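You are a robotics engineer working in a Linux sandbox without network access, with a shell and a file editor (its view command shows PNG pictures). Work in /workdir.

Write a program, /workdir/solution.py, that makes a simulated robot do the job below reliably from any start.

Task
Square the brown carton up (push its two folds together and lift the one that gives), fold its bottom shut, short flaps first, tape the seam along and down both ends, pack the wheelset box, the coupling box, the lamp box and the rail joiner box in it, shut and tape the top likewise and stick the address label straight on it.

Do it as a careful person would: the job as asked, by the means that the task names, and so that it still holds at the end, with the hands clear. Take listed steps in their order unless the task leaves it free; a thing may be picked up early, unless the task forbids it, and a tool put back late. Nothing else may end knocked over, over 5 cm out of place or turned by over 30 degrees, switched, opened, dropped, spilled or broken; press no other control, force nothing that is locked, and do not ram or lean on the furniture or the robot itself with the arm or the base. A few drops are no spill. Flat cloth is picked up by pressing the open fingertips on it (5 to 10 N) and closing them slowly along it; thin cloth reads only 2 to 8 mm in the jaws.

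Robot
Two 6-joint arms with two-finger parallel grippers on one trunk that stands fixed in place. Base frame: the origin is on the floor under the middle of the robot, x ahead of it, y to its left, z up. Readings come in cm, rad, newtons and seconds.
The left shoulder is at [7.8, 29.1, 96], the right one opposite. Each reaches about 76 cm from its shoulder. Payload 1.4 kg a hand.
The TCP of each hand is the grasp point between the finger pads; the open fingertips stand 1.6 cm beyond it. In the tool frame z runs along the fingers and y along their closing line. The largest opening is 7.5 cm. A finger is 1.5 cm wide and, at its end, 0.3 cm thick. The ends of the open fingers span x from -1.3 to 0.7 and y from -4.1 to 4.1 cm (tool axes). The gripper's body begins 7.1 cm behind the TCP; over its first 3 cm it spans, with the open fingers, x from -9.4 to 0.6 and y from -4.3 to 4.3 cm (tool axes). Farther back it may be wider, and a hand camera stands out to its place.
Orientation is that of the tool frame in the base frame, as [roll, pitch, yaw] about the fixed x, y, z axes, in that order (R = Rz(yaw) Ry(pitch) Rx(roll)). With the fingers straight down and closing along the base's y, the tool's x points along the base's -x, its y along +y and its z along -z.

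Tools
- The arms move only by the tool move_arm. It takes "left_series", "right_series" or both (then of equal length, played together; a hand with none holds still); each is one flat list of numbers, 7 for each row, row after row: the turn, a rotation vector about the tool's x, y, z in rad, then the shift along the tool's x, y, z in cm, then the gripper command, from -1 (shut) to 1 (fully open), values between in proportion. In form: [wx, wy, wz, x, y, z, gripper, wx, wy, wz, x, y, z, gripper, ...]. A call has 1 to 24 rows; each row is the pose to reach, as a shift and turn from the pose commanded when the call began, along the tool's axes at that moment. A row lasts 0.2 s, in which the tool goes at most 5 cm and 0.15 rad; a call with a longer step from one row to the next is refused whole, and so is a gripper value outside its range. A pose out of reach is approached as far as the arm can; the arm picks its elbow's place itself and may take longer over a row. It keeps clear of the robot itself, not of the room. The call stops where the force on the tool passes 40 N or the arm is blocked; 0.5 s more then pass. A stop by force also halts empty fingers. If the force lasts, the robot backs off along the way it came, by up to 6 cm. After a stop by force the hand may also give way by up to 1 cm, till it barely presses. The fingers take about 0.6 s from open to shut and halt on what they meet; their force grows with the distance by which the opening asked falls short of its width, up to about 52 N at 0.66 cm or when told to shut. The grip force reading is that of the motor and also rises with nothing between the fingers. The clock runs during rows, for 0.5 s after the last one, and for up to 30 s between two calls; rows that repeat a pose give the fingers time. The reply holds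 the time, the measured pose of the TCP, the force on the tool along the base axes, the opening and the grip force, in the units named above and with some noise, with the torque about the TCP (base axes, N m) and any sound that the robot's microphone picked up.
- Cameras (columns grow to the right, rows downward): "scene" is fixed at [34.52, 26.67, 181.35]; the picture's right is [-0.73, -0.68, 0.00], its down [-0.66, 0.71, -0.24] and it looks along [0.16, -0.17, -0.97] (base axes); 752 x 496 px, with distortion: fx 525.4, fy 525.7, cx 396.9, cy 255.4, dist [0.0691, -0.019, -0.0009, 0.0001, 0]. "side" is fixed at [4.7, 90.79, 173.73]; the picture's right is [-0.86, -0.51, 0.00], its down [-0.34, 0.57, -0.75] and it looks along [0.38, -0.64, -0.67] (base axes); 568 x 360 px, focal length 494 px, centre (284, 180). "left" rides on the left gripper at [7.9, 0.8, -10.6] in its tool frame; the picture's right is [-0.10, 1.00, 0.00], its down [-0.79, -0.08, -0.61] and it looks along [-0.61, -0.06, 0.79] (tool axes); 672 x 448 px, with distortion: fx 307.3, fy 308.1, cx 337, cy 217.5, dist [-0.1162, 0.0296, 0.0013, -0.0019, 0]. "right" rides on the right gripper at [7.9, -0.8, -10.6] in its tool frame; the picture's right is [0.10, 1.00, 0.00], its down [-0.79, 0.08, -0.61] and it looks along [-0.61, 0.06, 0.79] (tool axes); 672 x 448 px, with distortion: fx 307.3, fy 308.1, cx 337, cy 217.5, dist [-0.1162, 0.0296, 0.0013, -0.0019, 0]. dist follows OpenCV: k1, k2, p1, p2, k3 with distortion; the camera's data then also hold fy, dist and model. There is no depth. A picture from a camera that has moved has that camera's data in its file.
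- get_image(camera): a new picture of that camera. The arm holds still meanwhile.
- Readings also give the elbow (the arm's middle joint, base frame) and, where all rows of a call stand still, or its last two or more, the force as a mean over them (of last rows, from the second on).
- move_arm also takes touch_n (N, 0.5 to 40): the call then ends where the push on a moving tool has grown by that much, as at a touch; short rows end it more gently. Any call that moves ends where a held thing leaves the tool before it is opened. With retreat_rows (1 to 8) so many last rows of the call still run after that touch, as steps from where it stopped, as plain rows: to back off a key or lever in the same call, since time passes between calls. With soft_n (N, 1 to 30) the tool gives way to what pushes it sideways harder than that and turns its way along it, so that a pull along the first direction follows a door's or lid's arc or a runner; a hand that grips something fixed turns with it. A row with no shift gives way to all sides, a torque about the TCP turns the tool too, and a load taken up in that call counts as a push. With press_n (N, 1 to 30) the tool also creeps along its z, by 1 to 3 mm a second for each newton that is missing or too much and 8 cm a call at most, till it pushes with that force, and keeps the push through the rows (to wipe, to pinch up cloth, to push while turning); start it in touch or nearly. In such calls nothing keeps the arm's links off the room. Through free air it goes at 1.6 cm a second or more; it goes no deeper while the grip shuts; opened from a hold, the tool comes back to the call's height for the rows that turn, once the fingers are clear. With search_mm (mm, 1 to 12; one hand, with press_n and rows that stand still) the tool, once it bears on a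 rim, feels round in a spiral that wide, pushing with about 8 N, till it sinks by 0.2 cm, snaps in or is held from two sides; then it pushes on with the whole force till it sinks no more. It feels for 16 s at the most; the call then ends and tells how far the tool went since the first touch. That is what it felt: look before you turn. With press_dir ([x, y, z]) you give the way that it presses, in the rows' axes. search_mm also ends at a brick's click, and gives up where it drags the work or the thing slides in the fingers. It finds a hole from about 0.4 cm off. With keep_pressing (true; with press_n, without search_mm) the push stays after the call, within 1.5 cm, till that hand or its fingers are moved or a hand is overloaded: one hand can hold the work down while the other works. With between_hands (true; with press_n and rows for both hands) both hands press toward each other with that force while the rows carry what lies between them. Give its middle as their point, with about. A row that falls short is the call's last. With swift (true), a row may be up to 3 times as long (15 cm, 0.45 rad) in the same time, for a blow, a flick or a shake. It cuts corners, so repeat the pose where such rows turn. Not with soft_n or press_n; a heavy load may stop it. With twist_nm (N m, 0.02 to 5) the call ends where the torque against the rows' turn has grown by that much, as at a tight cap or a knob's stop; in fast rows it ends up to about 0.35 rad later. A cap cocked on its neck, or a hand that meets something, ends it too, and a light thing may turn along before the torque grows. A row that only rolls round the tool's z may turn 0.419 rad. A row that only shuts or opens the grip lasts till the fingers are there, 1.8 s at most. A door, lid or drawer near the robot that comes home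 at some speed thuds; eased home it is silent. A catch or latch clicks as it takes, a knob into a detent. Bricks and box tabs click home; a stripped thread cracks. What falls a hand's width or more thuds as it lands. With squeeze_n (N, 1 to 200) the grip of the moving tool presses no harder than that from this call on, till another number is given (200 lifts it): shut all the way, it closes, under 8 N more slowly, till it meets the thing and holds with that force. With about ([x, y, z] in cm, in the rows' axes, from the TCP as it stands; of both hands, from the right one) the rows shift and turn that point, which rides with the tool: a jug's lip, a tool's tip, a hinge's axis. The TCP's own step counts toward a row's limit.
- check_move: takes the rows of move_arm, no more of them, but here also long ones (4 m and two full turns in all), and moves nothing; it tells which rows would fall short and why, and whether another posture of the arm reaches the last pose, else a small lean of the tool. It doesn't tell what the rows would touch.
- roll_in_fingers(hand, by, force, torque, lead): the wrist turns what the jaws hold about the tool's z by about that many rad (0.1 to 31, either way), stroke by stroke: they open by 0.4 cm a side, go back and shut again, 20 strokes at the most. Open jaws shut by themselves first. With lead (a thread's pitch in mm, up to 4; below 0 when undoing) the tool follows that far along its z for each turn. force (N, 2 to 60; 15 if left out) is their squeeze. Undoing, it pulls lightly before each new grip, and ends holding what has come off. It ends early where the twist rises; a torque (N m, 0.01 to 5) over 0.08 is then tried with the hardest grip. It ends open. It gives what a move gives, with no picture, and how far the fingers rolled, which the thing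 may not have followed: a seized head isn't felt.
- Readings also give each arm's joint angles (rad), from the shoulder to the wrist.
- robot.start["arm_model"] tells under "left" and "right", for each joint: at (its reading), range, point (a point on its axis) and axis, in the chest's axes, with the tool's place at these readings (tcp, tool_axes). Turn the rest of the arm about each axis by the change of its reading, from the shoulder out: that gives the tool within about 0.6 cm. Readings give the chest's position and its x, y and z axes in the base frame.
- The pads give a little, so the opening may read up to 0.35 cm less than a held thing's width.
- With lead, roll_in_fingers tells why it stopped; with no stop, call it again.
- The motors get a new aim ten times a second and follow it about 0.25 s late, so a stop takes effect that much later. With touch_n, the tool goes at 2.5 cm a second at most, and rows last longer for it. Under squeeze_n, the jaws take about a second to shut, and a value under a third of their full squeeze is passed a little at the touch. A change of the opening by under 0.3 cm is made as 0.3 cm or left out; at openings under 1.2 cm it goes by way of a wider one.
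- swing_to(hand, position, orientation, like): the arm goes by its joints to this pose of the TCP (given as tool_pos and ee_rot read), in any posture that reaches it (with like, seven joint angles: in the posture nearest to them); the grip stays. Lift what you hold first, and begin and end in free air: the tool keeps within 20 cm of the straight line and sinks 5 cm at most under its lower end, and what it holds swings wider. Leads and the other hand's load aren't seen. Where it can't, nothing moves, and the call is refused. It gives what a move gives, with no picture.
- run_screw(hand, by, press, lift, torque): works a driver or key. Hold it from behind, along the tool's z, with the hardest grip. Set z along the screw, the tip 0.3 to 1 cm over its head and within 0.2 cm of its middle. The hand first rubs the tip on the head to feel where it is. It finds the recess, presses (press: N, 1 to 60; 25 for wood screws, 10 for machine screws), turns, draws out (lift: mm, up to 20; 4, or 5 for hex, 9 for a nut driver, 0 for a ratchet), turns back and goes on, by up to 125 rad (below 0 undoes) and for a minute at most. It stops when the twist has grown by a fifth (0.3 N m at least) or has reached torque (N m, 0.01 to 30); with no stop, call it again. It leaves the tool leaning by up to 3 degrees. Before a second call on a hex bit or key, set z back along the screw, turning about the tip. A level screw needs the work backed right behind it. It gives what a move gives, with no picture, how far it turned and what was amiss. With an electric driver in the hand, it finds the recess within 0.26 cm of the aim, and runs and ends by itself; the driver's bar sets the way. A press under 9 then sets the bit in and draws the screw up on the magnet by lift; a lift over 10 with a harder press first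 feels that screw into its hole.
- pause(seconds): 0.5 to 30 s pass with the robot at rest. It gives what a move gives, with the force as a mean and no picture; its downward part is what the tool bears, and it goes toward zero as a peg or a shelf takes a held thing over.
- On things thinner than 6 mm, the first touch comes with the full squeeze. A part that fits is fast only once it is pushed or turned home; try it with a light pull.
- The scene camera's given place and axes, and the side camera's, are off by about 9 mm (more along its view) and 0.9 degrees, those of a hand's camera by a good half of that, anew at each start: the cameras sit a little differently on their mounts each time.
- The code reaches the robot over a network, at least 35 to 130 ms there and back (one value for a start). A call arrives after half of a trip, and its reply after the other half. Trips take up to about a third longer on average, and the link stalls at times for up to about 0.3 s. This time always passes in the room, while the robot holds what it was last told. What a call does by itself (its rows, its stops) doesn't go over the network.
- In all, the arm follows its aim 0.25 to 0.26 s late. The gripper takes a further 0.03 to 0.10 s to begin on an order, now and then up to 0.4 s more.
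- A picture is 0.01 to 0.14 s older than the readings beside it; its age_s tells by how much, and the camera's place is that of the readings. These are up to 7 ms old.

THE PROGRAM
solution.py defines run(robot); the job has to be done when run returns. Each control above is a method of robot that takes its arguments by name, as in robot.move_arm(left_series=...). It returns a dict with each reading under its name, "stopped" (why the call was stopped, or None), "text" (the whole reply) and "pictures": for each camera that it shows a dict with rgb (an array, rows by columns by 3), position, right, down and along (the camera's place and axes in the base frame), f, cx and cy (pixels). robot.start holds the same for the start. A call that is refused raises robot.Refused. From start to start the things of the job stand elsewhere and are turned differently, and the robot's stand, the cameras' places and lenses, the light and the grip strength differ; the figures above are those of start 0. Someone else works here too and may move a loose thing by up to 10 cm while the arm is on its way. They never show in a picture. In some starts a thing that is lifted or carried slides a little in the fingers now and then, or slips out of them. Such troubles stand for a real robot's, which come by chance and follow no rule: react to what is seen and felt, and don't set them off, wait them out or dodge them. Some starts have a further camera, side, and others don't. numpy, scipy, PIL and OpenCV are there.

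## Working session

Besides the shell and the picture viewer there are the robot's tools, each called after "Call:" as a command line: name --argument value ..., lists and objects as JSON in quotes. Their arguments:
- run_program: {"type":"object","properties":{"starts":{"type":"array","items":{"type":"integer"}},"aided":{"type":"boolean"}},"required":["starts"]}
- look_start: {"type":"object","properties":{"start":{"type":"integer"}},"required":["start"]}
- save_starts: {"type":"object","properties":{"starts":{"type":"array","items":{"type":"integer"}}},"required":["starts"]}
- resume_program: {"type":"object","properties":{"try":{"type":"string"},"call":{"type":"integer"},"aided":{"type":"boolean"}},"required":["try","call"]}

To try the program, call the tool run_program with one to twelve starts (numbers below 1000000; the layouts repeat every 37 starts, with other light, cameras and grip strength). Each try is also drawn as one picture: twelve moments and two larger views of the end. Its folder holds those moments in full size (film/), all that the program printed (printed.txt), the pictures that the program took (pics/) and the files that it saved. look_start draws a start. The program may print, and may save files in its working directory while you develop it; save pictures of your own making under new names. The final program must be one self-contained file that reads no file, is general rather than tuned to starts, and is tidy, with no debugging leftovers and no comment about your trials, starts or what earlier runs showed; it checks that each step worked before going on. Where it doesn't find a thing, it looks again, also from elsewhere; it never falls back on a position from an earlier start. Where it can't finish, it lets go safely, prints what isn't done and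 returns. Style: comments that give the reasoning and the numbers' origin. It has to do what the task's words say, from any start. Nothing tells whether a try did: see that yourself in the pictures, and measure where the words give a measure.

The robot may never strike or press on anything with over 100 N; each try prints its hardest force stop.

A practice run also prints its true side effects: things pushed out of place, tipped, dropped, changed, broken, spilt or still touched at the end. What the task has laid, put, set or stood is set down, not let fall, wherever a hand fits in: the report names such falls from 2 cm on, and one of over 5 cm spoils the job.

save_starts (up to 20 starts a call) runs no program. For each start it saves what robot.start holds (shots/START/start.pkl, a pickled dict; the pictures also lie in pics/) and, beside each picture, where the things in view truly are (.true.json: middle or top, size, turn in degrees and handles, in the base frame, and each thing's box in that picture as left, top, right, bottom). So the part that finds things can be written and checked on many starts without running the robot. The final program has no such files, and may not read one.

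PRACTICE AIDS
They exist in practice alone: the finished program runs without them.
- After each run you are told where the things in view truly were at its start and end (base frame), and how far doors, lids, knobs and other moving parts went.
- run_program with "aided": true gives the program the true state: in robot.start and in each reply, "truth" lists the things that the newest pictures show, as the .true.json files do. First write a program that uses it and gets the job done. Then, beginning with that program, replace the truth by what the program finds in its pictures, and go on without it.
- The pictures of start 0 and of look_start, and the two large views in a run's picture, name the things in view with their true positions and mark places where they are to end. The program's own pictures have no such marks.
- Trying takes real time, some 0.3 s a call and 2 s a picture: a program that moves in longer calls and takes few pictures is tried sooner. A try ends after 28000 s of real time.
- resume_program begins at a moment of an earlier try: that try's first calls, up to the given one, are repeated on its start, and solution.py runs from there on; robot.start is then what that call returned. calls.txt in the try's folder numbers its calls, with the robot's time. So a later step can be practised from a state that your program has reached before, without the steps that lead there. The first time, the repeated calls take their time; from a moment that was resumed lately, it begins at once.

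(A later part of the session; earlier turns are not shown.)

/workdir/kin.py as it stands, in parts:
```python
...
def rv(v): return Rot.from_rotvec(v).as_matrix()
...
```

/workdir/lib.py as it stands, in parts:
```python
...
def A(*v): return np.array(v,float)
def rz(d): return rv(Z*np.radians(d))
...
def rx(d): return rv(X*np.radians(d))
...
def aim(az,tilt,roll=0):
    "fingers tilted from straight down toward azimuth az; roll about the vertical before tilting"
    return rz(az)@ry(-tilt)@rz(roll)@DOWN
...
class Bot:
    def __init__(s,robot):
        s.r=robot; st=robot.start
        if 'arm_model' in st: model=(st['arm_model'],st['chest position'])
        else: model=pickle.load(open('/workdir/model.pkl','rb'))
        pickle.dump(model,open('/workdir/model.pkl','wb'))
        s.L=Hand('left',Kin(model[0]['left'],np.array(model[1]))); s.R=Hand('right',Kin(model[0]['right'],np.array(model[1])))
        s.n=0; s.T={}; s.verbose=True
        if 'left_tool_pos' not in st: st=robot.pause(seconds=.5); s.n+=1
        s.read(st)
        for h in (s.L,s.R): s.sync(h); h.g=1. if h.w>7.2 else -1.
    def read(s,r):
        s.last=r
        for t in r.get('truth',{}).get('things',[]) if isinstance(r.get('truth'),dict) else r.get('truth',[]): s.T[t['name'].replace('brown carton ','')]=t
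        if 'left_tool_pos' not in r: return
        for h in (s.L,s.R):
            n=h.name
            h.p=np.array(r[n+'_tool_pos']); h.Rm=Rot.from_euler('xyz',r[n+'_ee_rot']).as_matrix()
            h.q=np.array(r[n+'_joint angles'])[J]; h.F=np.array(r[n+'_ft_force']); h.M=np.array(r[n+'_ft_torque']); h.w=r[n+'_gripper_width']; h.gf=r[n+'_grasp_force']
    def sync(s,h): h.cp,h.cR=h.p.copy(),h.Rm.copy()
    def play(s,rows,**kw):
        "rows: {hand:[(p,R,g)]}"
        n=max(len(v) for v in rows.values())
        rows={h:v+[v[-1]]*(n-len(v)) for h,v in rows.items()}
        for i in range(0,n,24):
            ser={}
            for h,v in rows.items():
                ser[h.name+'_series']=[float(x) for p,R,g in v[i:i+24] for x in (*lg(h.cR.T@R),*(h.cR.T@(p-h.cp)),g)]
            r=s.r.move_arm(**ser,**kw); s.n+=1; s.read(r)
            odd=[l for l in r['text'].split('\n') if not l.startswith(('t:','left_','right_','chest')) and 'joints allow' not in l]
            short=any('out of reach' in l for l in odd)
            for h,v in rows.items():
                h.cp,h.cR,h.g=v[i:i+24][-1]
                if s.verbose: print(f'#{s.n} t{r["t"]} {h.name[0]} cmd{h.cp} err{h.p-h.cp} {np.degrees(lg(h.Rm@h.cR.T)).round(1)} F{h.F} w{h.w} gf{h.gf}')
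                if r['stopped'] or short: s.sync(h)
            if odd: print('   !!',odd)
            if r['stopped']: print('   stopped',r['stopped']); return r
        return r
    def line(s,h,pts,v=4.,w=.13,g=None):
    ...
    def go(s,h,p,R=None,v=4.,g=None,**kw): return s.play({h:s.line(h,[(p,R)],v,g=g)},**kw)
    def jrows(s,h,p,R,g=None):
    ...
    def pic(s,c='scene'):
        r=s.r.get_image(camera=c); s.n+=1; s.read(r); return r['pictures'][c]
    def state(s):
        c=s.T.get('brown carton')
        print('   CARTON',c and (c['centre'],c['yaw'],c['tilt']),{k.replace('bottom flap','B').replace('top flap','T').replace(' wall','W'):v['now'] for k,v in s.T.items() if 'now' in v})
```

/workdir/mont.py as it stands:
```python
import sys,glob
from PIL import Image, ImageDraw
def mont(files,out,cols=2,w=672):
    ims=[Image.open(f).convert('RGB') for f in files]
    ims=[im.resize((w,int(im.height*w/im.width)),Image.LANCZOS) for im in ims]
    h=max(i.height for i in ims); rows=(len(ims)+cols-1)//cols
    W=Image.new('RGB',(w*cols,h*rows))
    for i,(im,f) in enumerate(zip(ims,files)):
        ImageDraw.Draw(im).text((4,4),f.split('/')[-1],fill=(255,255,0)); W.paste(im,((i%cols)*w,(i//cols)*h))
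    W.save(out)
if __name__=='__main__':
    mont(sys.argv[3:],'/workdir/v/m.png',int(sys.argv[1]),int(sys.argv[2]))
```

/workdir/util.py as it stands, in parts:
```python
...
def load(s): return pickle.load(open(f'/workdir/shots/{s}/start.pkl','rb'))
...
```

View /workdir/v/a.png

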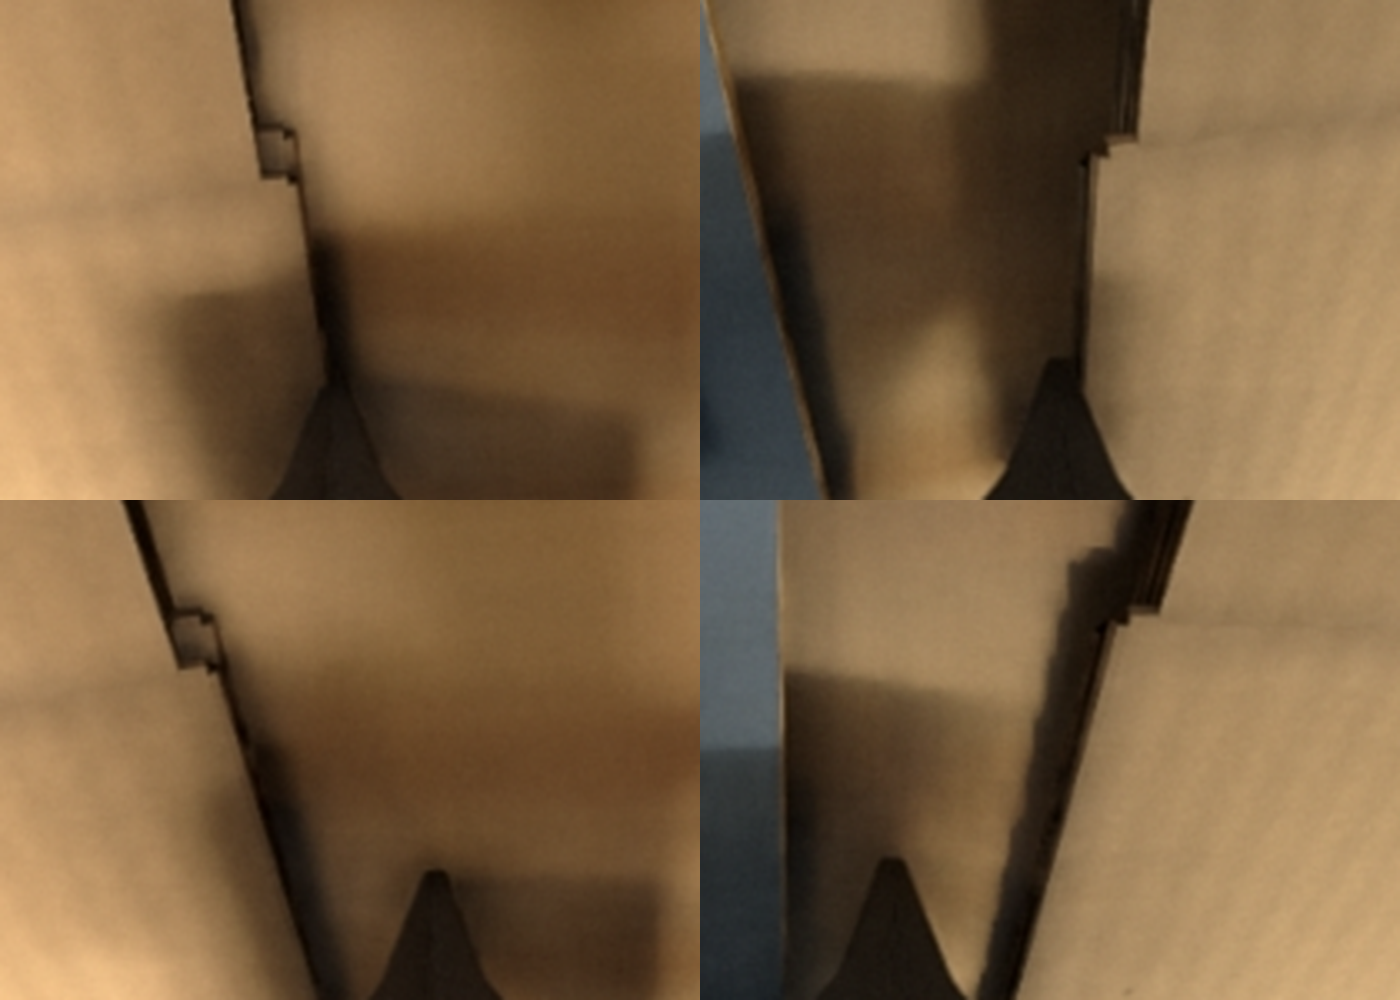

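```bash
cd /workdir; sed -i "s/if odd: print('   !!',odd)/odd=[l for l in odd if not l.startswith('stopped')]\n            if odd: print('   !!',odd)/; s/print('   stopped',r\['stopped'\]); return r/print('   stopped',r['stopped'][:75]); return r/" lib.py; cat > solution.py <<'E'
import sys; sys.path.insert(0,'/workdir')
from lib import *
def tcp(tip,R): return np.array(tip)-1.6*R[:,2]
def run(robot):
    b=Bot(robot); L,R=b.L,b.R
    b.verbose=False
    c=A(*b.T['brown carton']['centre']); c[2]=80
    Q=rz(b.T['brown carton']['yaw']+90); e=Q@Y
    lf=c+10.5*e; rf=c-25*e
    RL=Q@rx(-28)@aim(0,5,0); RR=Q@rx(5)@aim(0,10,0)
    b.play({L:b.jrows(L,lf+A(0,2,10),RL,-1),R:b.jrows(R,rf+A(0,-1.8,10),RR,-1)})
    for h,p in((L,lf+e*1.2),(R,rf-e*1.5)):
        b.go(h,tcp(p+Z*1.5,h.cR)); b.go(h,tcp(p-Z*1,h.cR),v=.5,touch_n=4); b.go(h,h.p+Z*(.05 if h is L else .25))
    b.verbose=True
    b.go(L,L.cp-e*1.)
    b.go(R,R.cp+e*5,v=.4,touch_n=4)
    b.state()
    for i in range(10):
        b.play({L:b.line(L,[(L.cp-e*.3,None)],1),R:b.line(R,[(R.cp+e*.3+Z*(.5 if i>1 else 0),None)],1)})
        print('      ',b.T['left wall']['now'],b.T['brown carton']['centre'],b.T['brown carton']['tilt'])
        if b.T['left wall']['now']>20: break
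    b.pic('left');b.pic('right')
E
```

```text
(no output)
```

Call:
run_program --starts '[20]' --aided true

```text
start 20: the program ran to its end; ended at 22 s after 21 calls; force stops 0; side effects: carton is still touched; carton back is still touched; picture: runs/010_start20/film.png
truly, at the start (base frame, cm): brown carton middle [45.2, 13.0, 80.2], turned -92.0 degrees; wheelset box middle [46.0, -22.9, 83.1], turned -3.0 degrees; brown carton inside top [41.2, 13.1, 87.6], turned -92.0 degrees; coupling box middle [45.4, -32.3, 82.6], turned -1.0 degrees; lamp box middle [56.3, -23.4, 82.8], turned -5.0 degrees; rail joiner box middle [55.5, -32.8, 82.7], turned -5.0 degrees; address label middle [67.7, -28.8, 88.9], turned -93.0 degrees; brown carton left bottom flap middle [37.4, 16.5, 80.8], turned to 0.0 degrees (shut 90.0, open 0.0); brown carton front bottom flap middle [36.9, 13.3, 80.2], turned to 0.0 degrees (shut 90.0, open 0.0); brown carton left wall middle [45.3, 16.2, 80.8], turned to 2.0 degrees (shut 90.0, open 0.0); red tape gun middle [51.0, 36.2, 82.9], turned 4.0 degrees; brown carton left top flap middle [53.1, 16.0, 80.8], turned to 0.0 degrees (shut 90.0, open 0.0); brown carton front top flap middle [53.4, 12.7, 80.2], turned to 0.0 degrees (shut 90.0, open 0.0); brown carton back bottom flap middle [36.4, -1.2, 81.1], turned to 0.0 degrees (shut 90.0, open 0.0); brown carton back wall middle [44.6, -1.5, 81.1], turned to 178.0 degrees (shut 90.0, open 0.0); brown carton right bottom flap middle [36.7, -4.5, 80.4], turned to -0.0 degrees (shut 90.0, open 0.0)
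truly, at the end (base frame, cm): brown carton middle [45.2, 13.5, 81.3], turned -93.0 degrees; wheelset box middle [46.0, -22.9, 83.1], turned -3.0 degrees; brown carton inside top [41.3, 14.5, 88.6], turned -93.0 degrees; coupling box middle [45.4, -32.3, 82.6], turned -1.0 degrees; lamp box middle [56.3, -23.4, 82.8], turned -5.0 degrees; rail joiner box middle [55.5, -32.8, 82.7], turned -5.0 degrees; address label middle [67.7, -28.8, 88.9], turned -93.0 degrees; brown carton right wall middle [44.3, -4.1, 83.4], turned to 2.0 degrees (shut 90.0, open 0.0); brown carton left wall middle [45.4, 16.8, 81.6], turned to 2.0 degrees (shut 90.0, open 0.0); brown carton left bottom flap middle [37.5, 17.2, 81.6], turned to 0.0 degrees (shut 90.0, open 0.0); brown carton right bottom flap middle [36.4, -3.7, 83.4], turned to -0.0 degrees (shut 90.0, open 0.0); brown carton back wall middle [44.4, -0.8, 83.7], turned to 178.0 degrees (shut 90.0, open 0.0); brown carton left top flap middle [53.2, 16.4, 81.6], turned to 0.0 degrees (shut 90.0, open 0.0); brown carton back bottom flap middle [36.2, -0.4, 83.7], turned to 0.0 degrees (shut 90.0, open 0.0); brown carton front bottom flap middle [36.9, 13.9, 81.3], turned to 0.0 degrees (shut 90.0, open 0.0); brown carton back top flap middle [52.7, -1.2, 83.7], turned to 0.0 degrees (shut 90.0, open 0.0)
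truly, parts that move: brown carton left bottom flap turns from 90 (shut) to 0 (open) degrees: 0 at the start, 0 to 0 on the way, 0 at the end; brown carton front bottom flap turns from 90 (shut) to 0 (open) degrees: 0 at the start, 0 to 0 on the way, 0 at the end; brown carton left wall turns from 90 (shut) to 0 (open) degrees: 2 at the start, 2 to 2 on the way, 2 at the end; brown carton left top flap turns from 90 (shut) to 0 (open) degrees: 0 at the start, 0 to 0 on the way, 0 at the end; brown carton front top flap turns from 90 (shut) to 0 (open) degrees: 0 at the start, 0 to 0 on the way, 0 at the end; brown carton back bottom flap turns from 90 (shut) to 0 (open) degrees: 0 at the start, 0 to 0 on the way, 0 at the end; brown carton back wall turns from 90 (shut) to 0 (open) degrees: 178 at the start, 178 to 178 on the way, 178 at the end; brown carton right bottom flap turns from 90 (shut) to 0 (open) degrees: -0 at the start, -0 to -0 on the way, -0 at the end
'backW': 178.0, 'right B': -0.0, 'rightW': 2.0, 'right T': -0.0, 'back T': 0.0}
#10 t14.1 l cmd[45.48 24.   81.62] err[-0.06  0.57 -0.11] [ 0.4  0.  -0.2] F[0.9 3.  3.3] w0.0 gf37.6
#10 t14.1 r cmd[ 43.97 -11.75  81.74] err[-0.01 -0.15  0.11] [0.3 0.  0.2] F[-1.1 -2.  -1.3] w0.0 gf40.4
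       2.0 [45.3, 13.4, 80.2] 0
#11 t14.9 l cmd[45.47 23.7  81.62] err[-0.02  0.78 -0.11] [ 1.1  0.  -0.1] F[0.7 5.1 6.5] w0.0 gf37.1
#11 t14.9 r cmd[ 43.98 -11.45  81.74] err[ 0.03 -0.33  0.14] [-0.1  0.2  0.3] F[-2.3 -1.9 -0.2] w0.0 gf40.1
       2.0 [45.3, 13.4, 80.2] 0
#12 t15.8 l cmd[45.46 23.4  81.62] err[-0.06  1.02 -0.08] [ 1.9 -0.  -0.4] F[1.4 5.6 4.8] w0.0 gf37.3
#12 t15.8 r cmd[ 43.99 -11.15  82.24] err[-0.03 -0.59  0.03] [-0.8  0.3  0.4] F[-0.6 -2.9 -1. ] w0.0 gf40.0
       2.0 [45.3, 13.4, 80.3] 1
#13 t16.6 l cmd[45.45 23.1  81.62] err[-0.06  1.28 -0.11] [ 2.3  0.  -0.2] F[0.4 7.5 6.8] w0.0 gf37.4
#13 t16.6 r cmd[ 44.   -10.85  82.74] err[-0.03 -0.84 -0.07] [-1.3  0.5  0.5] F[-0.8 -3.7 -0.3] w0.0 gf40.2
       2.0 [45.3, 13.4, 80.4] 1
#14 t17.4 l cmd[45.44 22.8  81.62] err[-0.06  1.54 -0.12] [ 2.7  0.  -0.3] F[0.1 9.8 8.3] w0.0 gf37.3
#14 t17.4 r cmd[ 44.01 -10.55  83.24] err[-0.06 -1.1  -0.09] [-1.7  0.6  0.6] F[-0.5 -4.2 -0.8] w0.0 gf40.1
       2.0 [45.3, 13.5, 80.6] 2
#15 t18.2 l cmd[45.43 22.5  81.62] err[-0.08  1.8  -0.13] [ 3.6 -0.4 -0.4] F[ 0.6  9.9 10.1] w0.0 gf37.4
#15 t18.2 r cmd[ 44.02 -10.25  83.74] err[-0.16 -1.32 -0.17] [-2.5  0.8  0.6] F[-0.6 -5.5 -0.3] w0.0 gf40.4
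       2.0 [45.3, 13.5, 80.7] 3
#16 t19.2 l cmd[45.42 22.2  81.62] err[-0.07  2.04 -0.14] [ 4.1 -0.2 -0.4] F[-0.3 11.  11.4] w0.0 gf37.6
#16 t19.2 r cmd[44.03 -9.95 84.24] err[-0.29 -1.55 -0.14] [-3.1  1.   0.6] F[-1.9 -5.6  0. ] w0.0 gf40.3
       2.0 [45.2, 13.5, 80.9] 4
#17 t20.0 l cmd[45.41 21.9  81.62] err[-0.07  2.29 -0.15] [ 4.7 -0.3 -0.4] F[-0.3 13.2 13.1] w0.0 gf36.9
#17 t20.0 r cmd[44.04 -9.65 84.74] err[-0.33 -1.8  -0.09] [-3.4  1.   0.7] F[-0.8 -5.4  0.4] w0.0 gf40.0
       2.0 [45.2, 13.5, 81.0] 4
#18 t20.9 l cmd[45.4  21.6  81.62] err[-0.09  2.56 -0.16] [ 5.4 -0.4 -0.5] F[ 0.  14.  14.7] w0.0 gf36.9
#18 t20.9 r cmd[44.05 -9.35 85.24] err[-0.35 -2.   -0.12] [-4.   1.1  0.6] F[-0.9 -7.5 -0.4] w0.0 gf40.4
       2.0 [45.2, 13.5, 81.1] 5
#19 t21.7 l cmd[45.39 21.3  81.62] err[-0.09  2.81 -0.17] [ 6.2 -0.4 -0.5] F[-0.5 15.6 16.3] w0.0 gf37.2
#19 t21.7 r cmd[44.06 -9.05 85.74] err[-0.42 -2.24 -0.21] [-4.5  1.1  0.7] F[ 0.1 -7.4  0.3] w0.0 gf39.9
       2.0 [45.2, 13.5, 81.3] 6
```

```bash
cd /workdir; cat > solution.py <<'E'
import sys; sys.path.insert(0,'/workdir')
from lib import *
def run(robot):
    b=Bot(robot); L,R=b.L,b.R
    b.verbose=False
    r0=R.p.copy(); RR=R.Rm.copy(); l0=L.p.copy(); RL=L.Rm.copy()
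    R.cp=A(44.06,-9.05,85.74); R.cR=rv(np.radians([4.5,-1.1,-.7]))@R.Rm
    L.cp=A(45.39,21.3,81.62); L.cR=rv(np.radians([-6.2,.4,.5]))@L.Rm
    for i in range(16):
        rows={R:b.line(R,[((R.cp+r0-R.p)*A(1,0,1)+Y*(R.cp[1]+.6),RR@R.Rm.T@R.cR)],1)}
        if i>3: rows[L]=b.line(L,[((L.cp+l0-L.p)*A(1,0,1)+Y*(L.cp[1]-.4)+Z*.1,RL@L.Rm.T@L.cR)],1)
        b.play(rows)
        print(L.F,R.F,R.cp[1]-R.p[1],b.T['left wall']['now'],b.T['brown carton']['centre'],b.T['brown carton']['tilt'])
        if b.T['left wall']['now']>10 or b.last['stopped']: break
E
```

```text
(no output)
```

Call:
resume_program --try "010_start20" --call 19 --aided true

```text
start 20: the program ran to its end; ended at 26 s after 5 calls; force stops 0; side effects: carton is still touched; carton back is still touched; carton left is still touched; picture: runs/011_start20/film.png
truly, at the start (base frame, cm): brown carton middle [45.2, 13.0, 80.2], turned -92.0 degrees; wheelset box middle [46.0, -22.9, 83.1], turned -3.0 degrees; brown carton inside top [41.2, 13.1, 87.6], turned -92.0 degrees; coupling box middle [45.4, -32.3, 82.6], turned -1.0 degrees; lamp box middle [56.3, -23.4, 82.8], turned -5.0 degrees; rail joiner box middle [55.5, -32.8, 82.7], turned -5.0 degrees; address label middle [67.7, -28.8, 88.9], turned -93.0 degrees; brown carton left bottom flap middle [37.4, 16.5, 80.8], turned to 0.0 degrees (shut 90.0, open 0.0); brown carton front bottom flap middle [36.9, 13.3, 80.2], turned to 0.0 degrees (shut 90.0, open 0.0); brown carton left wall middle [45.3, 16.2, 80.8], turned to 2.0 degrees (shut 90.0, open 0.0); red tape gun middle [51.0, 36.2, 82.9], turned 4.0 degrees; brown carton left top flap middle [53.1, 16.0, 80.8], turned to 0.0 degrees (shut 90.0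, open 0.0); brown carton front top flap middle [53.4, 12.7, 80.2], turned to 0.0 degrees (shut 90.0, open 0.0); brown carton back bottom flap middle [36.4, -1.2, 81.1], turned to 0.0 degrees (shut 90.0, open 0.0); brown carton back wall middle [44.6, -1.5, 81.1], turned to 178.0 degrees (shut 90.0, open 0.0); brown carton right bottom flap middle [36.7, -4.5, 80.4], turned to -0.0 degrees (shut 90.0, open 0.0)
truly, at the end (base frame, cm): brown carton middle [45.2, 13.4, 80.2], turned -93.0 degrees; wheelset box middle [46.0, -22.9, 83.1], turned -3.0 degrees; brown carton inside top [41.2, 13.7, 87.6], turned -93.0 degrees; coupling box middle [45.4, -32.3, 82.6], turned -1.0 degrees; lamp box middle [56.3, -23.4, 82.8], turned -5.0 degrees; rail joiner box middle [55.5, -32.8, 82.7], turned -5.0 degrees; address label middle [67.7, -28.8, 88.9], turned -93.0 degrees; brown carton left wall middle [45.4, 17.0, 82.6], turned to 16.8 degrees (shut 90.0, open 0.0); brown carton right wall middle [44.2, -4.0, 82.3], turned to 16.8 degrees (shut 90.0, open 0.0); brown carton left bottom flap middle [37.5, 17.5, 82.6], turned to 0.0 degrees (shut 90.0, open 0.0); brown carton back wall middle [44.4, -0.4, 84.8], turned to 163.2 degrees (shut 90.0, open 0.0); brown carton right bottom flap middle [36.4, -3.6, 82.3], turned to -0.0 degrees (shut 90.0, open 0.0); brown carton left top flap middle [53.2, 16.6, 82.6], turned to 0.0 degrees (shut 90.0, open 0.0); brown carton back bottom flap middle [36.2, 0.0, 84.8], turned to 0.0 degrees (shut 90.0, open 0.0); brown carton front bottom flap middle [36.9, 13.9, 80.2], turned to 0.0 degrees (shut 90.0, open 0.0); brown carton back top flap middle [52.7, -0.9, 84.8], turned to 0.0 degrees (shut 90.0, open 0.0)
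truly, parts that move: brown carton left bottom flap turns from 90 (shut) to 0 (open) degrees: 0 at the start, 0 to 0 on the way, 0 at the end; brown carton front bottom flap turns from 90 (shut) to 0 (open) degrees: 0 at the start, 0 to 0 on the way, 0 at the end; brown carton left wall turns from 90 (shut) to 0 (open) degrees: 2 at the start, 2 to 16.8 on the way, 16.8 at the end; brown carton left top flap turns from 90 (shut) to 0 (open) degrees: 0 at the start, 0 to 0 on the way, 0 at the end; brown carton front top flap turns from 90 (shut) to 0 (open) degrees: 0 at the start, 0 to 0 on the way, 0 at the end; brown carton back bottom flap turns from 90 (shut) to 0 (open) degrees: 0 at the start, 0 to 0 on the way, 0 at the end; brown carton back wall turns from 90 (shut) to 0 (open) degrees: 178 at the start, 163.2 to 178 on the way, 163.2 at the end; brown carton right bottom flap turns from 90 (shut) to 0 (open) degrees: -0 at the start, -0 to -0 on the way, -0 at the end
[-0.3 14.8 14.9] [ -2.8 -10.5   0.3] 2.709999999999999 2.0 [45.2, 13.5, 81.3] 6
[-0.5 14.4 15. ] [  0.7 -11.    1.2] 3.299999999999999 2.0 [45.2, 13.5, 81.2] 6
[-0.2 14.2 14.7] [  0.7 -12.9   1.4] 3.799999999999999 2.0 [45.1, 13.5, 81.2] 6
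[-0.7 14.4 14.6] [ -2.3 -14.6   1. ] 4.359999999999998 2.0 [45.1, 13.5, 81.2] 6
[ 0.4 15.6 14.4] [ -1.7 -13.5   1.9] 4.669999999999998 16.8 [45.2, 13.4, 80.2] 0
```

```bash
cd /workdir; cat > solution.py <<'E'
import sys; sys.path.insert(0,'/workdir')
from lib import *
def tcp(tip,R): return np.array(tip)-1.6*R[:,2]
def run(robot):
    b=Bot(robot); L,R=b.L,b.R
    b.verbose=False
    def st(tag): print(tag,'F',L.F,R.F,'err',L.p-L.cp,R.p-R.cp,b.T['left wall']['now'],b.T['brown carton']['centre'],b.T['brown carton']['yaw'],b.T['brown carton']['tilt'])
    RL,RR=L.Rm.copy(),R.Rm.copy()
    e=rz(-3)@Y
    b.play({L:b.line(L,[(L.p-e*.3+Z*.2,RL)]),R:b.line(R,[(R.p+e*.3,RR)])}); st('relaxed')
    lt=L.cp+1.6*RL[:,2]; f0=np.radians(16.8); rt=R.cp+1.6*RR[:,2]-14.5*(-e*np.cos(f0)+Z*np.sin(f0))-Z*.5
    def pose(phi,sq=0):
        f=np.radians(phi); sh=min(phi,90)/90*8-1.5
        Rl=rx(-max(0,phi-40)*.35)@RL
        Rr=rx(-max(0,phi-20)*.2)@RR
        b.play({L:b.line(L,[(tcp(lt-e*sh+Z*max(0,phi-40)*.002,Rl),Rl)],1),R:b.line(R,[(tcp(rt-e*sh+14.5*(-e*np.cos(f)+Z*np.sin(f))+e*sq,Rr),Rr)],1)})
        st((phi,sq))
    for top in (45,70,90,110):
        for a in range(top-20,top+1,10): pose(a)
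        if top>80: b.pic('side')
        pose(top-10); pose(top-20,-1); pose(top-25,-2)
    b.pic('side')
E
```

```text
(no output)
```

Call:
resume_program --try "011_start20" --call 24 --aided true

```text
start 20: the program ran to its end; ended at 55 s after 28 calls; force stops 6, the hardest at 40 N; side effects: carton back is still touched; carton left is still touched; picture: runs/012_start20/film.png
truly, at the start (base frame, cm): brown carton middle [45.2, 13.0, 80.2], turned -92.0 degrees; wheelset box middle [46.0, -22.9, 83.1], turned -3.0 degrees; brown carton inside top [41.2, 13.1, 87.6], turned -92.0 degrees; coupling box middle [45.4, -32.3, 82.6], turned -1.0 degrees; lamp box middle [56.3, -23.4, 82.8], turned -5.0 degrees; rail joiner box middle [55.5, -32.8, 82.7], turned -5.0 degrees; address label middle [67.7, -28.8, 88.9], turned -93.0 degrees; brown carton left bottom flap middle [37.4, 16.5, 80.8], turned to 0.0 degrees (shut 90.0, open 0.0); brown carton front bottom flap middle [36.9, 13.3, 80.2], turned to 0.0 degrees (shut 90.0, open 0.0); brown carton left wall middle [45.3, 16.2, 80.8], turned to 2.0 degrees (shut 90.0, open 0.0); red tape gun middle [51.0, 36.2, 82.9], turned 4.0 degrees; brown carton left top flap middle [53.1, 16.0, 80.8], turned to 0.0 degrees (shut 90.0, open 0.0); brown carton front top flap middle [53.4, 12.7, 80.2], turned to 0.0 degrees (shut 90.0, open 0.0); brown carton back bottom flap middle [36.4, -1.2, 81.1], turned to 0.0 degrees (shut 90.0, open 0.0); brown carton back wall middle [44.6, -1.5, 81.1], turned to 178.0 degrees (shut 90.0, open 0.0); brown carton right bottom flap middle [36.7, -4.5, 80.4], turned to -0.0 degrees (shut 90.0, open 0.0)
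truly, at the end (base frame, cm): brown carton middle [44.8, 7.9, 80.4], turned -96.0 degrees; wheelset box middle [46.0, -22.9, 83.1], turned -3.0 degrees; coupling box middle [45.4, -32.3, 82.6], turned -1.0 degrees; lamp box middle [56.3, -23.4, 82.8], turned -5.0 degrees; rail joiner box middle [55.5, -32.8, 82.7], turned -5.0 degrees; address label middle [67.7, -28.8, 88.9], turned -93.0 degrees; brown carton left wall middle [45.5, 14.8, 86.8], turned to 58.8 degrees (shut 90.0, open 0.0); brown carton right wall middle [43.4, -6.4, 86.8], turned to 58.8 degrees (shut 90.0, open 0.0); brown carton left bottom flap middle [37.6, 15.6, 86.9], turned to 0.0 degrees (shut 90.0, open 0.0); brown carton back wall middle [44.1, 0.5, 93.2], turned to 121.2 degrees (shut 90.0, open 0.0); brown carton left top flap middle [53.3, 14.1, 86.8], turned to 0.0 degrees (shut 90.0, open 0.0); brown carton right bottom flap middle [35.6, -5.7, 86.8], turned to -0.0 degrees (shut 90.0, open 0.0); brown carton right top flap middle [51.2, -7.2, 86.8], turned to -0.0 degrees (shut 90.0, open 0.0); brown carton back bottom flap middle [35.9, 1.3, 93.3], turned to 0.0 degrees (shut 90.0, open 0.0); brown carton back top flap middle [52.3, -0.3, 93.2], turned to 0.0 degrees (shut 90.0, open 0.0); brown carton front bottom flap middle [36.6, 8.7, 80.4], turned to 0.1 degrees (shut 90.0, open 0.0)
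truly, parts that move: brown carton left bottom flap turns from 90 (shut) to 0 (open) degrees: 0 at the start, 0 to 0 on the way, 0 at the end; brown carton front bottom flap turns from 90 (shut) to 0 (open) degrees: 0 at the start, 0 to 0.1 on the way, 0.1 at the end; brown carton left wall turns from 90 (shut) to 0 (open) degrees: 2 at the start, 2 to 61.6 on the way, 58.8 at the end; brown carton left top flap turns from 90 (shut) to 0 (open) degrees: 0 at the start, 0 to 0 on the way, 0 at the end; brown carton front top flap turns from 90 (shut) to 0 (open) degrees: 0 at the start, 0 to 0 on the way, 0 at the end; brown carton back bottom flap turns from 90 (shut) to 0 (open) degrees: 0 at the start, 0 to 0 on the way, 0 at the end; brown carton back wall turns from 90 (shut) to 0 (open) degrees: 178 at the start, 118.4 to 178 on the way, 121.2 at the end; brown carton right bottom flap turns from 90 (shut) to 0 (open) degrees: -0 at the start, -0 to -0 on the way, -0 at the end
', 'stops so far: 3, the hardest at 40 N']
(80, 0) F [ 1.  13.5 16.3] [ 0.8 -0.7  0.1] err [0. 0. 0.] [0. 0. 0.] 57.3 [44.9, 10.5, 80.3] -94.0 0
   !! ['stops so far: 4, the hardest at 40 N']
   stopped stopped in row 3 (left hand): the force on the tool passed its limit at 40 
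(70, -1) F [-1.2  0.6  3.4] [ 2.  -0.4  0.9] err [0. 0. 0.] [0. 0. 0.] 56.2 [45.0, 10.2, 80.3] -94.0 1
   !! ['stops so far: 4, the hardest at 40 N']
(65, -2) F [-1.7  9.5 11.2] [ 1.2 -1.7  1.4] err [ 0.27  1.15 -0.16] [-0.09 -0.18  0.03] 56.5 [45.1, 9.6, 80.2] -94.0 0
   !! ['right hand out of reach, approached as far as the arm can: row 2 (row 2: joint 4 at its end (1 is at the shoulder); short by 0.3 cm and 0.0 rad)', 'stops so far: 5, the hardest at 40 N']
   stopped stopped in row 3 (left hand): the force on the tool passed its limit at 40 
(90, 0) F [0.1 3.4 4.4] [ 1.5 -1.1  0.8] err [0. 0. 0.] [0. 0. 0.] 57.6 [45.0, 9.5, 80.4] -94.0 0
   !! ['right hand out of reach, approached as far as the arm can: row 1 (row 1: joint 4 at its end (1 is at the shoulder); short by 0.9 cm and 0.0 rad)', 'stops so far: 5, the hardest at 40 N']
(100, 0) F [ 0.9  8.2 10.2] [ 1.4 -0.4  0.2] err [0. 0. 0.] [0. 0. 0.] 57.7 [45.0, 9.5, 80.4] -94.0 0
   !! ['right hand out of reach, approached as far as the arm can: row 1 (row 1: joint 4 at its end (1 is at the shoulder); short by 0.9 cm and 0.0 rad)', 'stops so far: 5, the hardest at 40 N']
(110, 0) F [-0.5 10.2  8.5] [ 1.3 -1.   1.5] err [0. 0. 0.] [0. 0. 0.] 60.8 [45.0, 8.9, 80.2] -94.0 0
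   !! ['right hand out of reach, approached as far as the arm can: row 1 (row 1: joint 4 at its end (1 is at the shoulder); short by 1.0 cm and 0.0 rad)', 'stops so far: 5, the hardest at 40 N']
(100, 0) F [-0.5 12.1 10.7] [ 1.7 -1.2  1.9] err [0. 0. 0.] [0. 0. 0.] 61.6 [45.0, 8.3, 80.3] -95.0 0
   !! ['right hand out of reach, approached as far as the arm can: row 1 (row 1: joint 4 at its end (1 is at the shoulder); short by 0.9 cm and 0.0 rad)', 'stops so far: 6, the hardest at 40 N']
   stopped stopped in row 2 (left hand): the force on the tool passed its limit at 40 
(90, -1) F [-1.4  2.4  1.9] [ 1.5 -0.1  0.6] err [0. 0. 0.] [0. 0. 0.] 57.7 [44.8, 8.0, 80.4] -95.0 1
   !! ['right hand out of reach, approached as far as the arm can: row 1 (row 1: joint 4 at its end (1 is at the shoulder); short by 0.9 cm and 0.017 rad)', 'stops so far: 6, the hardest at 40 N']
(85, -2) F [0.3 8.7 8.8] [ 1.8 -0.2  0.4] err [0. 0. 0.] [0. 0. 0.] 58.8 [44.8, 7.9, 80.4] -96.0 0
```

```bash
cd /workdir; grep -v '!!' runs/012_start20/printed.txt | head -16 | cut -c1-150; python3 mont.py 2 640 $(ls runs/012_start20/pics/*side.png | sed -n '1p;3p')
```

```text
relaxed F [-0.5 15.3 11.8] [ -0.3 -15.8   4. ] err [ 0.02  0.27 -0.18] [-0.09 -0.22  0.02] 16.9 [45.2, 13.4, 80.2] -93.0 0
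(25, 0) F [ 0.  18.8 13.6] [ -2.6 -12.7   1.2] err [ 0.02  0.86 -0.19] [ 0.04  0.06 -0.07] 22.5 [45.2, 13.4, 80.2] -93.0 0
(35, 0) F [-1.9 20.8 15.4] [ 2.  -7.8  2.1] err [ 0.04  1.61 -0.21] [0.27 0.64 0.29] 33.6 [45.2, 13.3, 80.2] -93.0 0
(45, 0) F [-0.4 21.5 17.1] [-2.4 -7.1  4. ] err [ 0.09  2.16 -0.23] [0.5  1.23 0.66] 45.7 [45.3, 13.0, 80.2] -92.0 0
(35, 0) F [ 0.1 18.3 16.1] [ 2.  -9.   5.8] err [ 0.08  1.44 -0.24] [0.37 0.59 0.49] 35.1 [45.3, 13.0, 80.2] -93.0 0
(25, -1) F [-2.1 15.5 14.6] [ -0.4 -11.4   4.3] err [ 0.06  0.66 -0.23] [0.32 0.8  0.13] 23.7 [45.3, 13.1, 80.2] -93.0 0
(20, -2) F [-2.2 14.9 14. ] [  2.  -10.4   4.7] err [ 0.04  0.3  -0.21] [ 0.33  1.29 -0.25] 16.9 [45.3, 13.1, 80.2] -93.0 0
(50, 0) F [ 0.3 22.1 18.6] [-2.2 -7.2  3.6] err [ 0.2   2.06 -0.24] [0.46 1.32 0.85] 52.0 [45.4, 12.5, 80.2] -93.0 0
   stopped stopped in row 2 (left hand): the force on the tool passed its limit at 40 
(60, 0) F [-2.   2.9  5.2] [ 1.5 -1.5  1.7] err [0. 0. 0.] [0. 0. 0.] 49.7 [45.2, 12.1, 80.3] -93.0 1
(70, 0) F [ 0.1 15.  18.3] [-1.4 -4.1  0.2] err [0. 0. 0.] [0. 0. 0.] 57.7 [45.2, 12.0, 80.5] -94.0 1
   stopped stopped in row 2 (left hand): the force on the tool passed its limit at 40 
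(60, 0) F [-1.2  1.8  2.1] [-1.3 -3.   0.3] err [0. 0. 0.] [0. 0. 0.] 52.5 [45.1, 12.0, 80.6] -94.0 2
(50, -1) F [-1.   8.5  6.3] [ 1.5 -1.6  2.4] err [ 0.14  1.13 -0.11] [-0.17 -0.3  -0.12] 45.4 [45.1, 10.9, 80.2] -94.0 0
(45, -2) F [1.7 7.7 7.8] [ 0.9  0.1 -0.6] err [ 0.13  0.76 -0.12] [-0.08  0.22 -0.25] 40.0 [45.1, 10.9, 80.2] -94.0 0
(70, 0) F [ 0.4 16.7 18. ] [-2.1 -4.8  0.5] err [0. 0. 0.] [0. 0. 0.] 61.2 [45.0, 10.5, 80.2] -94.0 0
```

View /workdir/v/m.png

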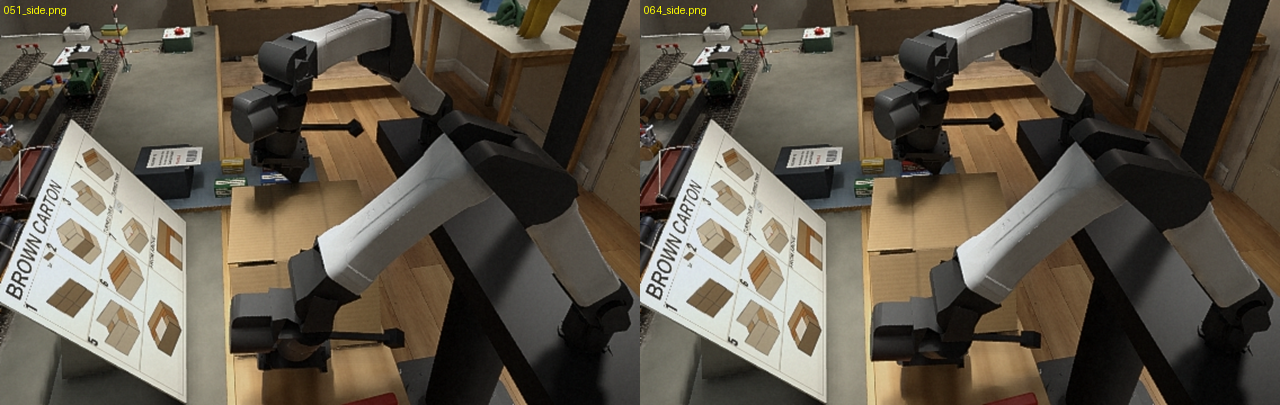

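```bash
cd /workdir; mkdir -p states; python3 - <<'E'
s=open('lib.py').read()
s=s.replace("""        for h in (s.L,s.R): s.sync(h); h.g=1. if h.w>7.2 else -1.
""","""        for h in (s.L,s.R): s.sync(h); h.g=1. if h.w>7.2 else -1.
        s.mem={}
        if 'arm_model' not in robot.start or robot.start['t']>0:
            d=pickle.load(open(s.key(),'rb')); s.n=d['n']; s.mem=d['mem']; s.T={**d['T'],**s.T}
            for h in (s.L,s.R): h.cp,h.cR,h.g=d[h.name]
    def key(s): return '/workdir/states/'+'_'.join(str(x) for x in [s.t,*s.L.p,*s.R.p])+'.pkl'
    def dump(s): pickle.dump(dict(n=s.n,mem=s.mem,T=s.T,**{h.name:(h.cp,h.cR,h.g) for h in (s.L,s.R)}),open(s.key(),'wb'))
""")
s=s.replace("        for h in (s.L,s.R):\n            n=h.name","        s.t=r['t']\n        for h in (s.L,s.R):\n            n=h.name")
s=s.replace("""                if r['stopped'] or short: s.sync(h)
""","""                if r['stopped'] or any('out of reach' in l and l.startswith(h.name) for l in odd): s.sync(h)
            s.dump()
""")
s=s.replace("odd=[l for l in odd if not l.startswith('stopped')]","odd=[l[:130] for l in odd if not l.startswith(('stopped','stops so far'))]")
open('lib.py','w').write(s)
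E
cat > solution.py <<'E'
import sys; sys.path.insert(0,'/workdir')
from lib import *
def tcp(tip,R): return np.array(tip)-1.6*R[:,2]
def tip(h): return h.p+1.6*h.Rm[:,2]
def run(robot):
    b=Bot(robot); L,R=b.L,b.R
    b.verbose=False
    def st(tag): print(b.n,tag,'F',L.F,R.F,'err',L.p-L.cp,R.p-R.cp,b.T['left wall']['now'],b.T['brown carton']['centre'],b.T['brown carton']['yaw'],b.T['brown carton']['tilt'])
    c=A(*b.T['brown carton']['centre']); c[2]=80
    Q=rz(b.T['brown carton']['yaw']+90); e=Q@Y
    lf=c+10.5*e; rf=c-25*e
    RL=Q@rx(-28)@aim(0,5,0); RR=Q@rx(5)@aim(0,15,0)
    b.play({L:b.jrows(L,lf+A(0,2,10),RL,-1),R:b.jrows(R,rf+A(0,-1.8,10),RR,-1)})
    for h,p in((L,lf+e*.8),(R,rf-e*1.5)):
        b.go(h,tcp(p+Z*1.5,h.cR)); b.go(h,tcp(p-Z*1,h.cR),v=.5,touch_n=4); b.go(h,h.p+Z*(0 if h is L else .25))
    b.go(R,R.cp+e*5,v=.4,touch_n=4); st('touch')
    lt=tip(L); rt=tip(R)
    b.go(R,R.cp+e*1.2)
    b.go(R,R.cp+e*.4+Z*3.5,v=.5); st('lift')
    for i in range(8):
        b.go(R,R.cp+e*.8+Z*.1,v=.3); st('push')
        if b.T['left wall']['now']>5: break
    def pose(phi,sq=0):
        f=np.radians(phi); k=np.clip((phi-30)/60,0,1)
        Rl=rx(-20*k)@RL
        Rr=rx(-20*k)@Q@aim(0,15+15*k,0)
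        b.play({L:b.line(L,[(tcp(lt-e*6*k+Z*min(.8,k*5),Rl),Rl)],1),R:b.line(R,[(tcp(rt-e*6*k+14.5*(e*(1-np.cos(f))+Z*np.sin(f))+e*sq-Z*k*.7,Rr),Rr)],1)})
        st((phi,sq))
    pose(20,1.5); pose(30,1); 
    for top in (50,70,90,110):
        for a in range(top-10,top+1,10): pose(a,.5)
        if top>100: b.pic('side')
        pose(top-10,-.5); pose(top-20,-1.5)
    pose(75,-2)
    b.pic('side')
E
```

```text
(no output)
```

Call:
run_program --starts '[20]' --aided true

```text
start 20: the program ran to its end; ended at 51 s after 39 calls; force stops 0; side effects: none; picture: runs/013_start20/film.png
truly, at the start (base frame, cm): brown carton middle [45.2, 13.0, 80.2], turned -92.0 degrees; wheelset box middle [46.0, -22.9, 83.1], turned -3.0 degrees; brown carton inside top [41.2, 13.1, 87.6], turned -92.0 degrees; coupling box middle [45.4, -32.3, 82.6], turned -1.0 degrees; lamp box middle [56.3, -23.4, 82.8], turned -5.0 degrees; rail joiner box middle [55.5, -32.8, 82.7], turned -5.0 degrees; address label middle [67.7, -28.8, 88.9], turned -93.0 degrees; brown carton left bottom flap middle [37.4, 16.5, 80.8], turned to 0.0 degrees (shut 90.0, open 0.0); brown carton front bottom flap middle [36.9, 13.3, 80.2], turned to 0.0 degrees (shut 90.0, open 0.0); brown carton left wall middle [45.3, 16.2, 80.8], turned to 2.0 degrees (shut 90.0, open 0.0); red tape gun middle [51.0, 36.2, 82.9], turned 4.0 degrees; brown carton left top flap middle [53.1, 16.0, 80.8], turned to 0.0 degrees (shut 90.0, open 0.0); brown carton front top flap middle [53.4, 12.7, 80.2], turned to 0.0 degrees (shut 90.0, open 0.0); brown carton back bottom flap middle [36.4, -1.2, 81.1], turned to 0.0 degrees (shut 90.0, open 0.0); brown carton back wall middle [44.6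, -1.5, 81.1], turned to 178.0 degrees (shut 90.0, open 0.0); brown carton right bottom flap middle [36.7, -4.5, 80.4], turned to -0.0 degrees (shut 90.0, open 0.0)
truly, at the end (base frame, cm): brown carton middle [45.1, 9.7, 80.2], turned -92.0 degrees; wheelset box middle [46.0, -22.9, 83.1], turned -3.0 degrees; brown carton inside top [41.2, 9.9, 87.6], turned -92.0 degrees; coupling box middle [45.4, -32.3, 82.6], turned -1.0 degrees; lamp box middle [56.3, -23.4, 82.8], turned -5.0 degrees; rail joiner box middle [55.5, -32.8, 82.7], turned -5.0 degrees; address label middle [67.7, -28.8, 88.9], turned -93.0 degrees; brown carton left wall middle [45.2, 13.0, 80.8], turned to 2.0 degrees (shut 90.0, open 0.0); brown carton left bottom flap middle [37.4, 13.2, 80.8], turned to 0.1 degrees (shut 90.0, open 0.0); brown carton left top flap middle [53.1, 12.7, 80.8], turned to 0.1 degrees (shut 90.0, open 0.0); brown carton front bottom flap middle [36.9, 10.0, 80.2], turned to 0.0 degrees (shut 90.0, open 0.0); brown carton front top flap middle [53.4, 9.5, 80.2], turned to 0.0 degrees (shut 90.0, open 0.0); brown carton back wall middle [44.7, -4.8, 81.1], turned to 178.0 degrees (shut 90.0, open 0.0); brown carton back bottom flap middle [36.4, -4.5, 81.1], turned to 0.2 degrees (shut 90.0, open 0.0); brown carton back top flap middle [52.9, -5.0, 81.1], turned to 0.2 degrees (shut 90.0, open 0.0); red tape gun middle [51.0, 36.2, 82.9], turned 4.0 degrees
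truly, parts that move: brown carton left bottom flap turns from 90 (shut) to 0 (open) degrees: 0 at the start, 0 to 0.1 on the way, 0.1 at the end; brown carton front bottom flap turns from 90 (shut) to 0 (open) degrees: 0 at the start, 0 to 0 on the way, 0 at the end; brown carton left wall turns from 90 (shut) to 0 (open) degrees: 2 at the start, 2 to 2 on the way, 2 at the end; brown carton left top flap turns from 90 (shut) to 0 (open) degrees: 0 at the start, 0 to 0.1 on the way, 0.1 at the end; brown carton front top flap turns from 90 (shut) to 0 (open) degrees: 0 at the start, 0 to 0 on the way, 0 at the end; brown carton back bottom flap turns from 90 (shut) to 0 (open) degrees: 0 at the start, 0 to 0.2 on the way, 0.2 at the end; brown carton back wall turns from 90 (shut) to 0 (open) degrees: 178 at the start, 178 to 178 on the way, 178 at the end; brown carton right bottom flap turns from 90 (shut) to 0 (open) degrees: -0 at the start, -0.1 to -0 on the way, -0.1 at the end
0 [45.0, 14.9, 81.5] -94.0 7
19 (20, 1.5) F [-1.2  5.6  5.5] [ 1.9 -0.5 -0.9] err [ 0.06  0.81 -0.03] [-0.15 -0.66 -0.06] 2.0 [45.3, 15.0, 81.6] -93.0 8
20 (30, 1) F [-1.5  5.2  3.7] [ 0.8 -2.7 -1. ] err [ 0.06  0.81 -0.02] [ 0.   -0.77 -0.09] 2.0 [45.3, 15.1, 82.3] -92.0 12
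21 (40, 0.5) F [ 0.9  2.6 -0.9] [-2.3 -3.9 -0.8] err [ 0.18  1.03 -0.48] [-0.27 -1.09 -0.08] 2.0 [45.3, 14.5, 83.0] -93.0 15
22 (50, 0.5) F [ 1.5  4.9 -1.3] [-3.1 -6.8  0.4] err [ 0.28  1.37 -0.67] [-0.43 -1.77  0.18] 2.0 [45.3, 14.0, 83.4] -94.0 18
23 (40, -0.5) F [ 1.8  2.2 -0.9] [2.5 0.4 0. ] err [ 0.22  0.62 -0.54] [-0.08 -0.67 -0.02] 2.0 [45.4, 14.0, 83.0] -93.0 15
24 (30, -1.5) F [0.1 0.6 1.2] [ 2.5  1.4 -0.9] err [-0.05  0.06 -0.  ] [ 0.15 -0.12  0.09] 2.0 [45.3, 13.7, 80.2] -93.0 0
25 (60, 0.5) F [0.9 0.8 1. ] [-2.  -1.7 -0.2] err [ 0.03  0.15 -0.06] [ 0.21 -0.13  0.26] 2.0 [45.2, 11.4, 80.2] -92.0 0
26 (70, 0.5) F [-0.1  0.1  1. ] [-1.9 -2.6 -1.4] err [0.02 0.13 0.  ] [ 0.04 -0.04  0.37] 2.0 [45.1, 10.5, 80.2] -92.0 0
27 (60, -0.5) F [ 0.5  0.1 -0.6] [ 1.1  1.1 -0.1] err [-0.06 -0.02 -0.05] [ 0.01 -0.08  0.17] 2.0 [45.1, 10.5, 80.2] -92.0 0
28 (50, -1.5) F [0.2 0.2 0.6] [-1.8 -0.8 -0.4] err [-0.05  0.03 -0.05] [-0.01 -0.09  0.19] 2.0 [45.1, 10.5, 80.2] -92.0 0
29 (80, 0.5) F [-1.1 -0.8  0.8] [-1.3 -2.5 -0.7] err [-0.08  0.21  0.04] [-0.21 -0.15  0.32] 2.0 [45.1, 10.4, 80.2] -92.0 0
30 (90, 0.5) F [-0.2 -0.2  0.6] [-1.8 -2.  -0.7] err [-0.07  0.16  0.06] [-0.05 -0.09  0.37] 2.0 [45.1, 10.0, 80.2] -92.0 0
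31 (80, -0.5) F [-0.2 -0.2 -0.2] [1.2 1.1 0.5] err [-0.1   0.05  0.06] [ 0.15 -0.2   0.22] 2.0 [45.1, 10.0, 80.2] -92.0 0
32 (70, -1.5) F [ 0.8 -0.6  0.7] [1.4 1.8 1.2] err [-0.12 -0.08  0.01] [ 0.09 -0.2   0.13] 2.0 [45.1, 10.1, 80.2] -92.0 0
33 (100, 0.5) F [-0.2 -0.6  0.7] [-2.2 -2.8 -0.8] err [-0.12  0.02  0.06] [-0.05 -0.06  0.4 ] 2.0 [45.1, 9.6, 80.2] -92.0 0
   !! ['right hand out of reach, approached as far as the arm can: row 2 (row 2: joint 4 at its end (1 is at the shoulder); short by 0.6 c']
34 (110, 0.5) F [-0.8  0.5  0.4] [-1.3 -1.   0.7] err [-0.12  0.02  0.05] [0. 0. 0.] 2.0 [45.1, 9.6, 80.2] -92.0 0
36 (100, -0.5) F [-0.1 -0.1  0.9] [2.6 2.3 0.9] err [-0.12  0.02  0.05] [ 0.16  0.02 -0.15] 2.0 [45.1, 9.6, 80.2] -92.0 0
37 (90, -1.5) F [ 0.2 -0.1  0.7] [ 1.6  1.2 -0.1] err [-0.13  0.02  0.05] [ 0.22 -0.08 -0.08] 2.0 [45.1, 9.6, 80.2] -92.0 0
38 (75, -2) F [ 0.6  0.6 -0.9] [ 0.   0.2 -0.8] err [-0.09 -0.14  0.11] [ 0.24 -0.09  0.  ] 2.0 [45.1, 9.7, 80.2] -92.0 0
```

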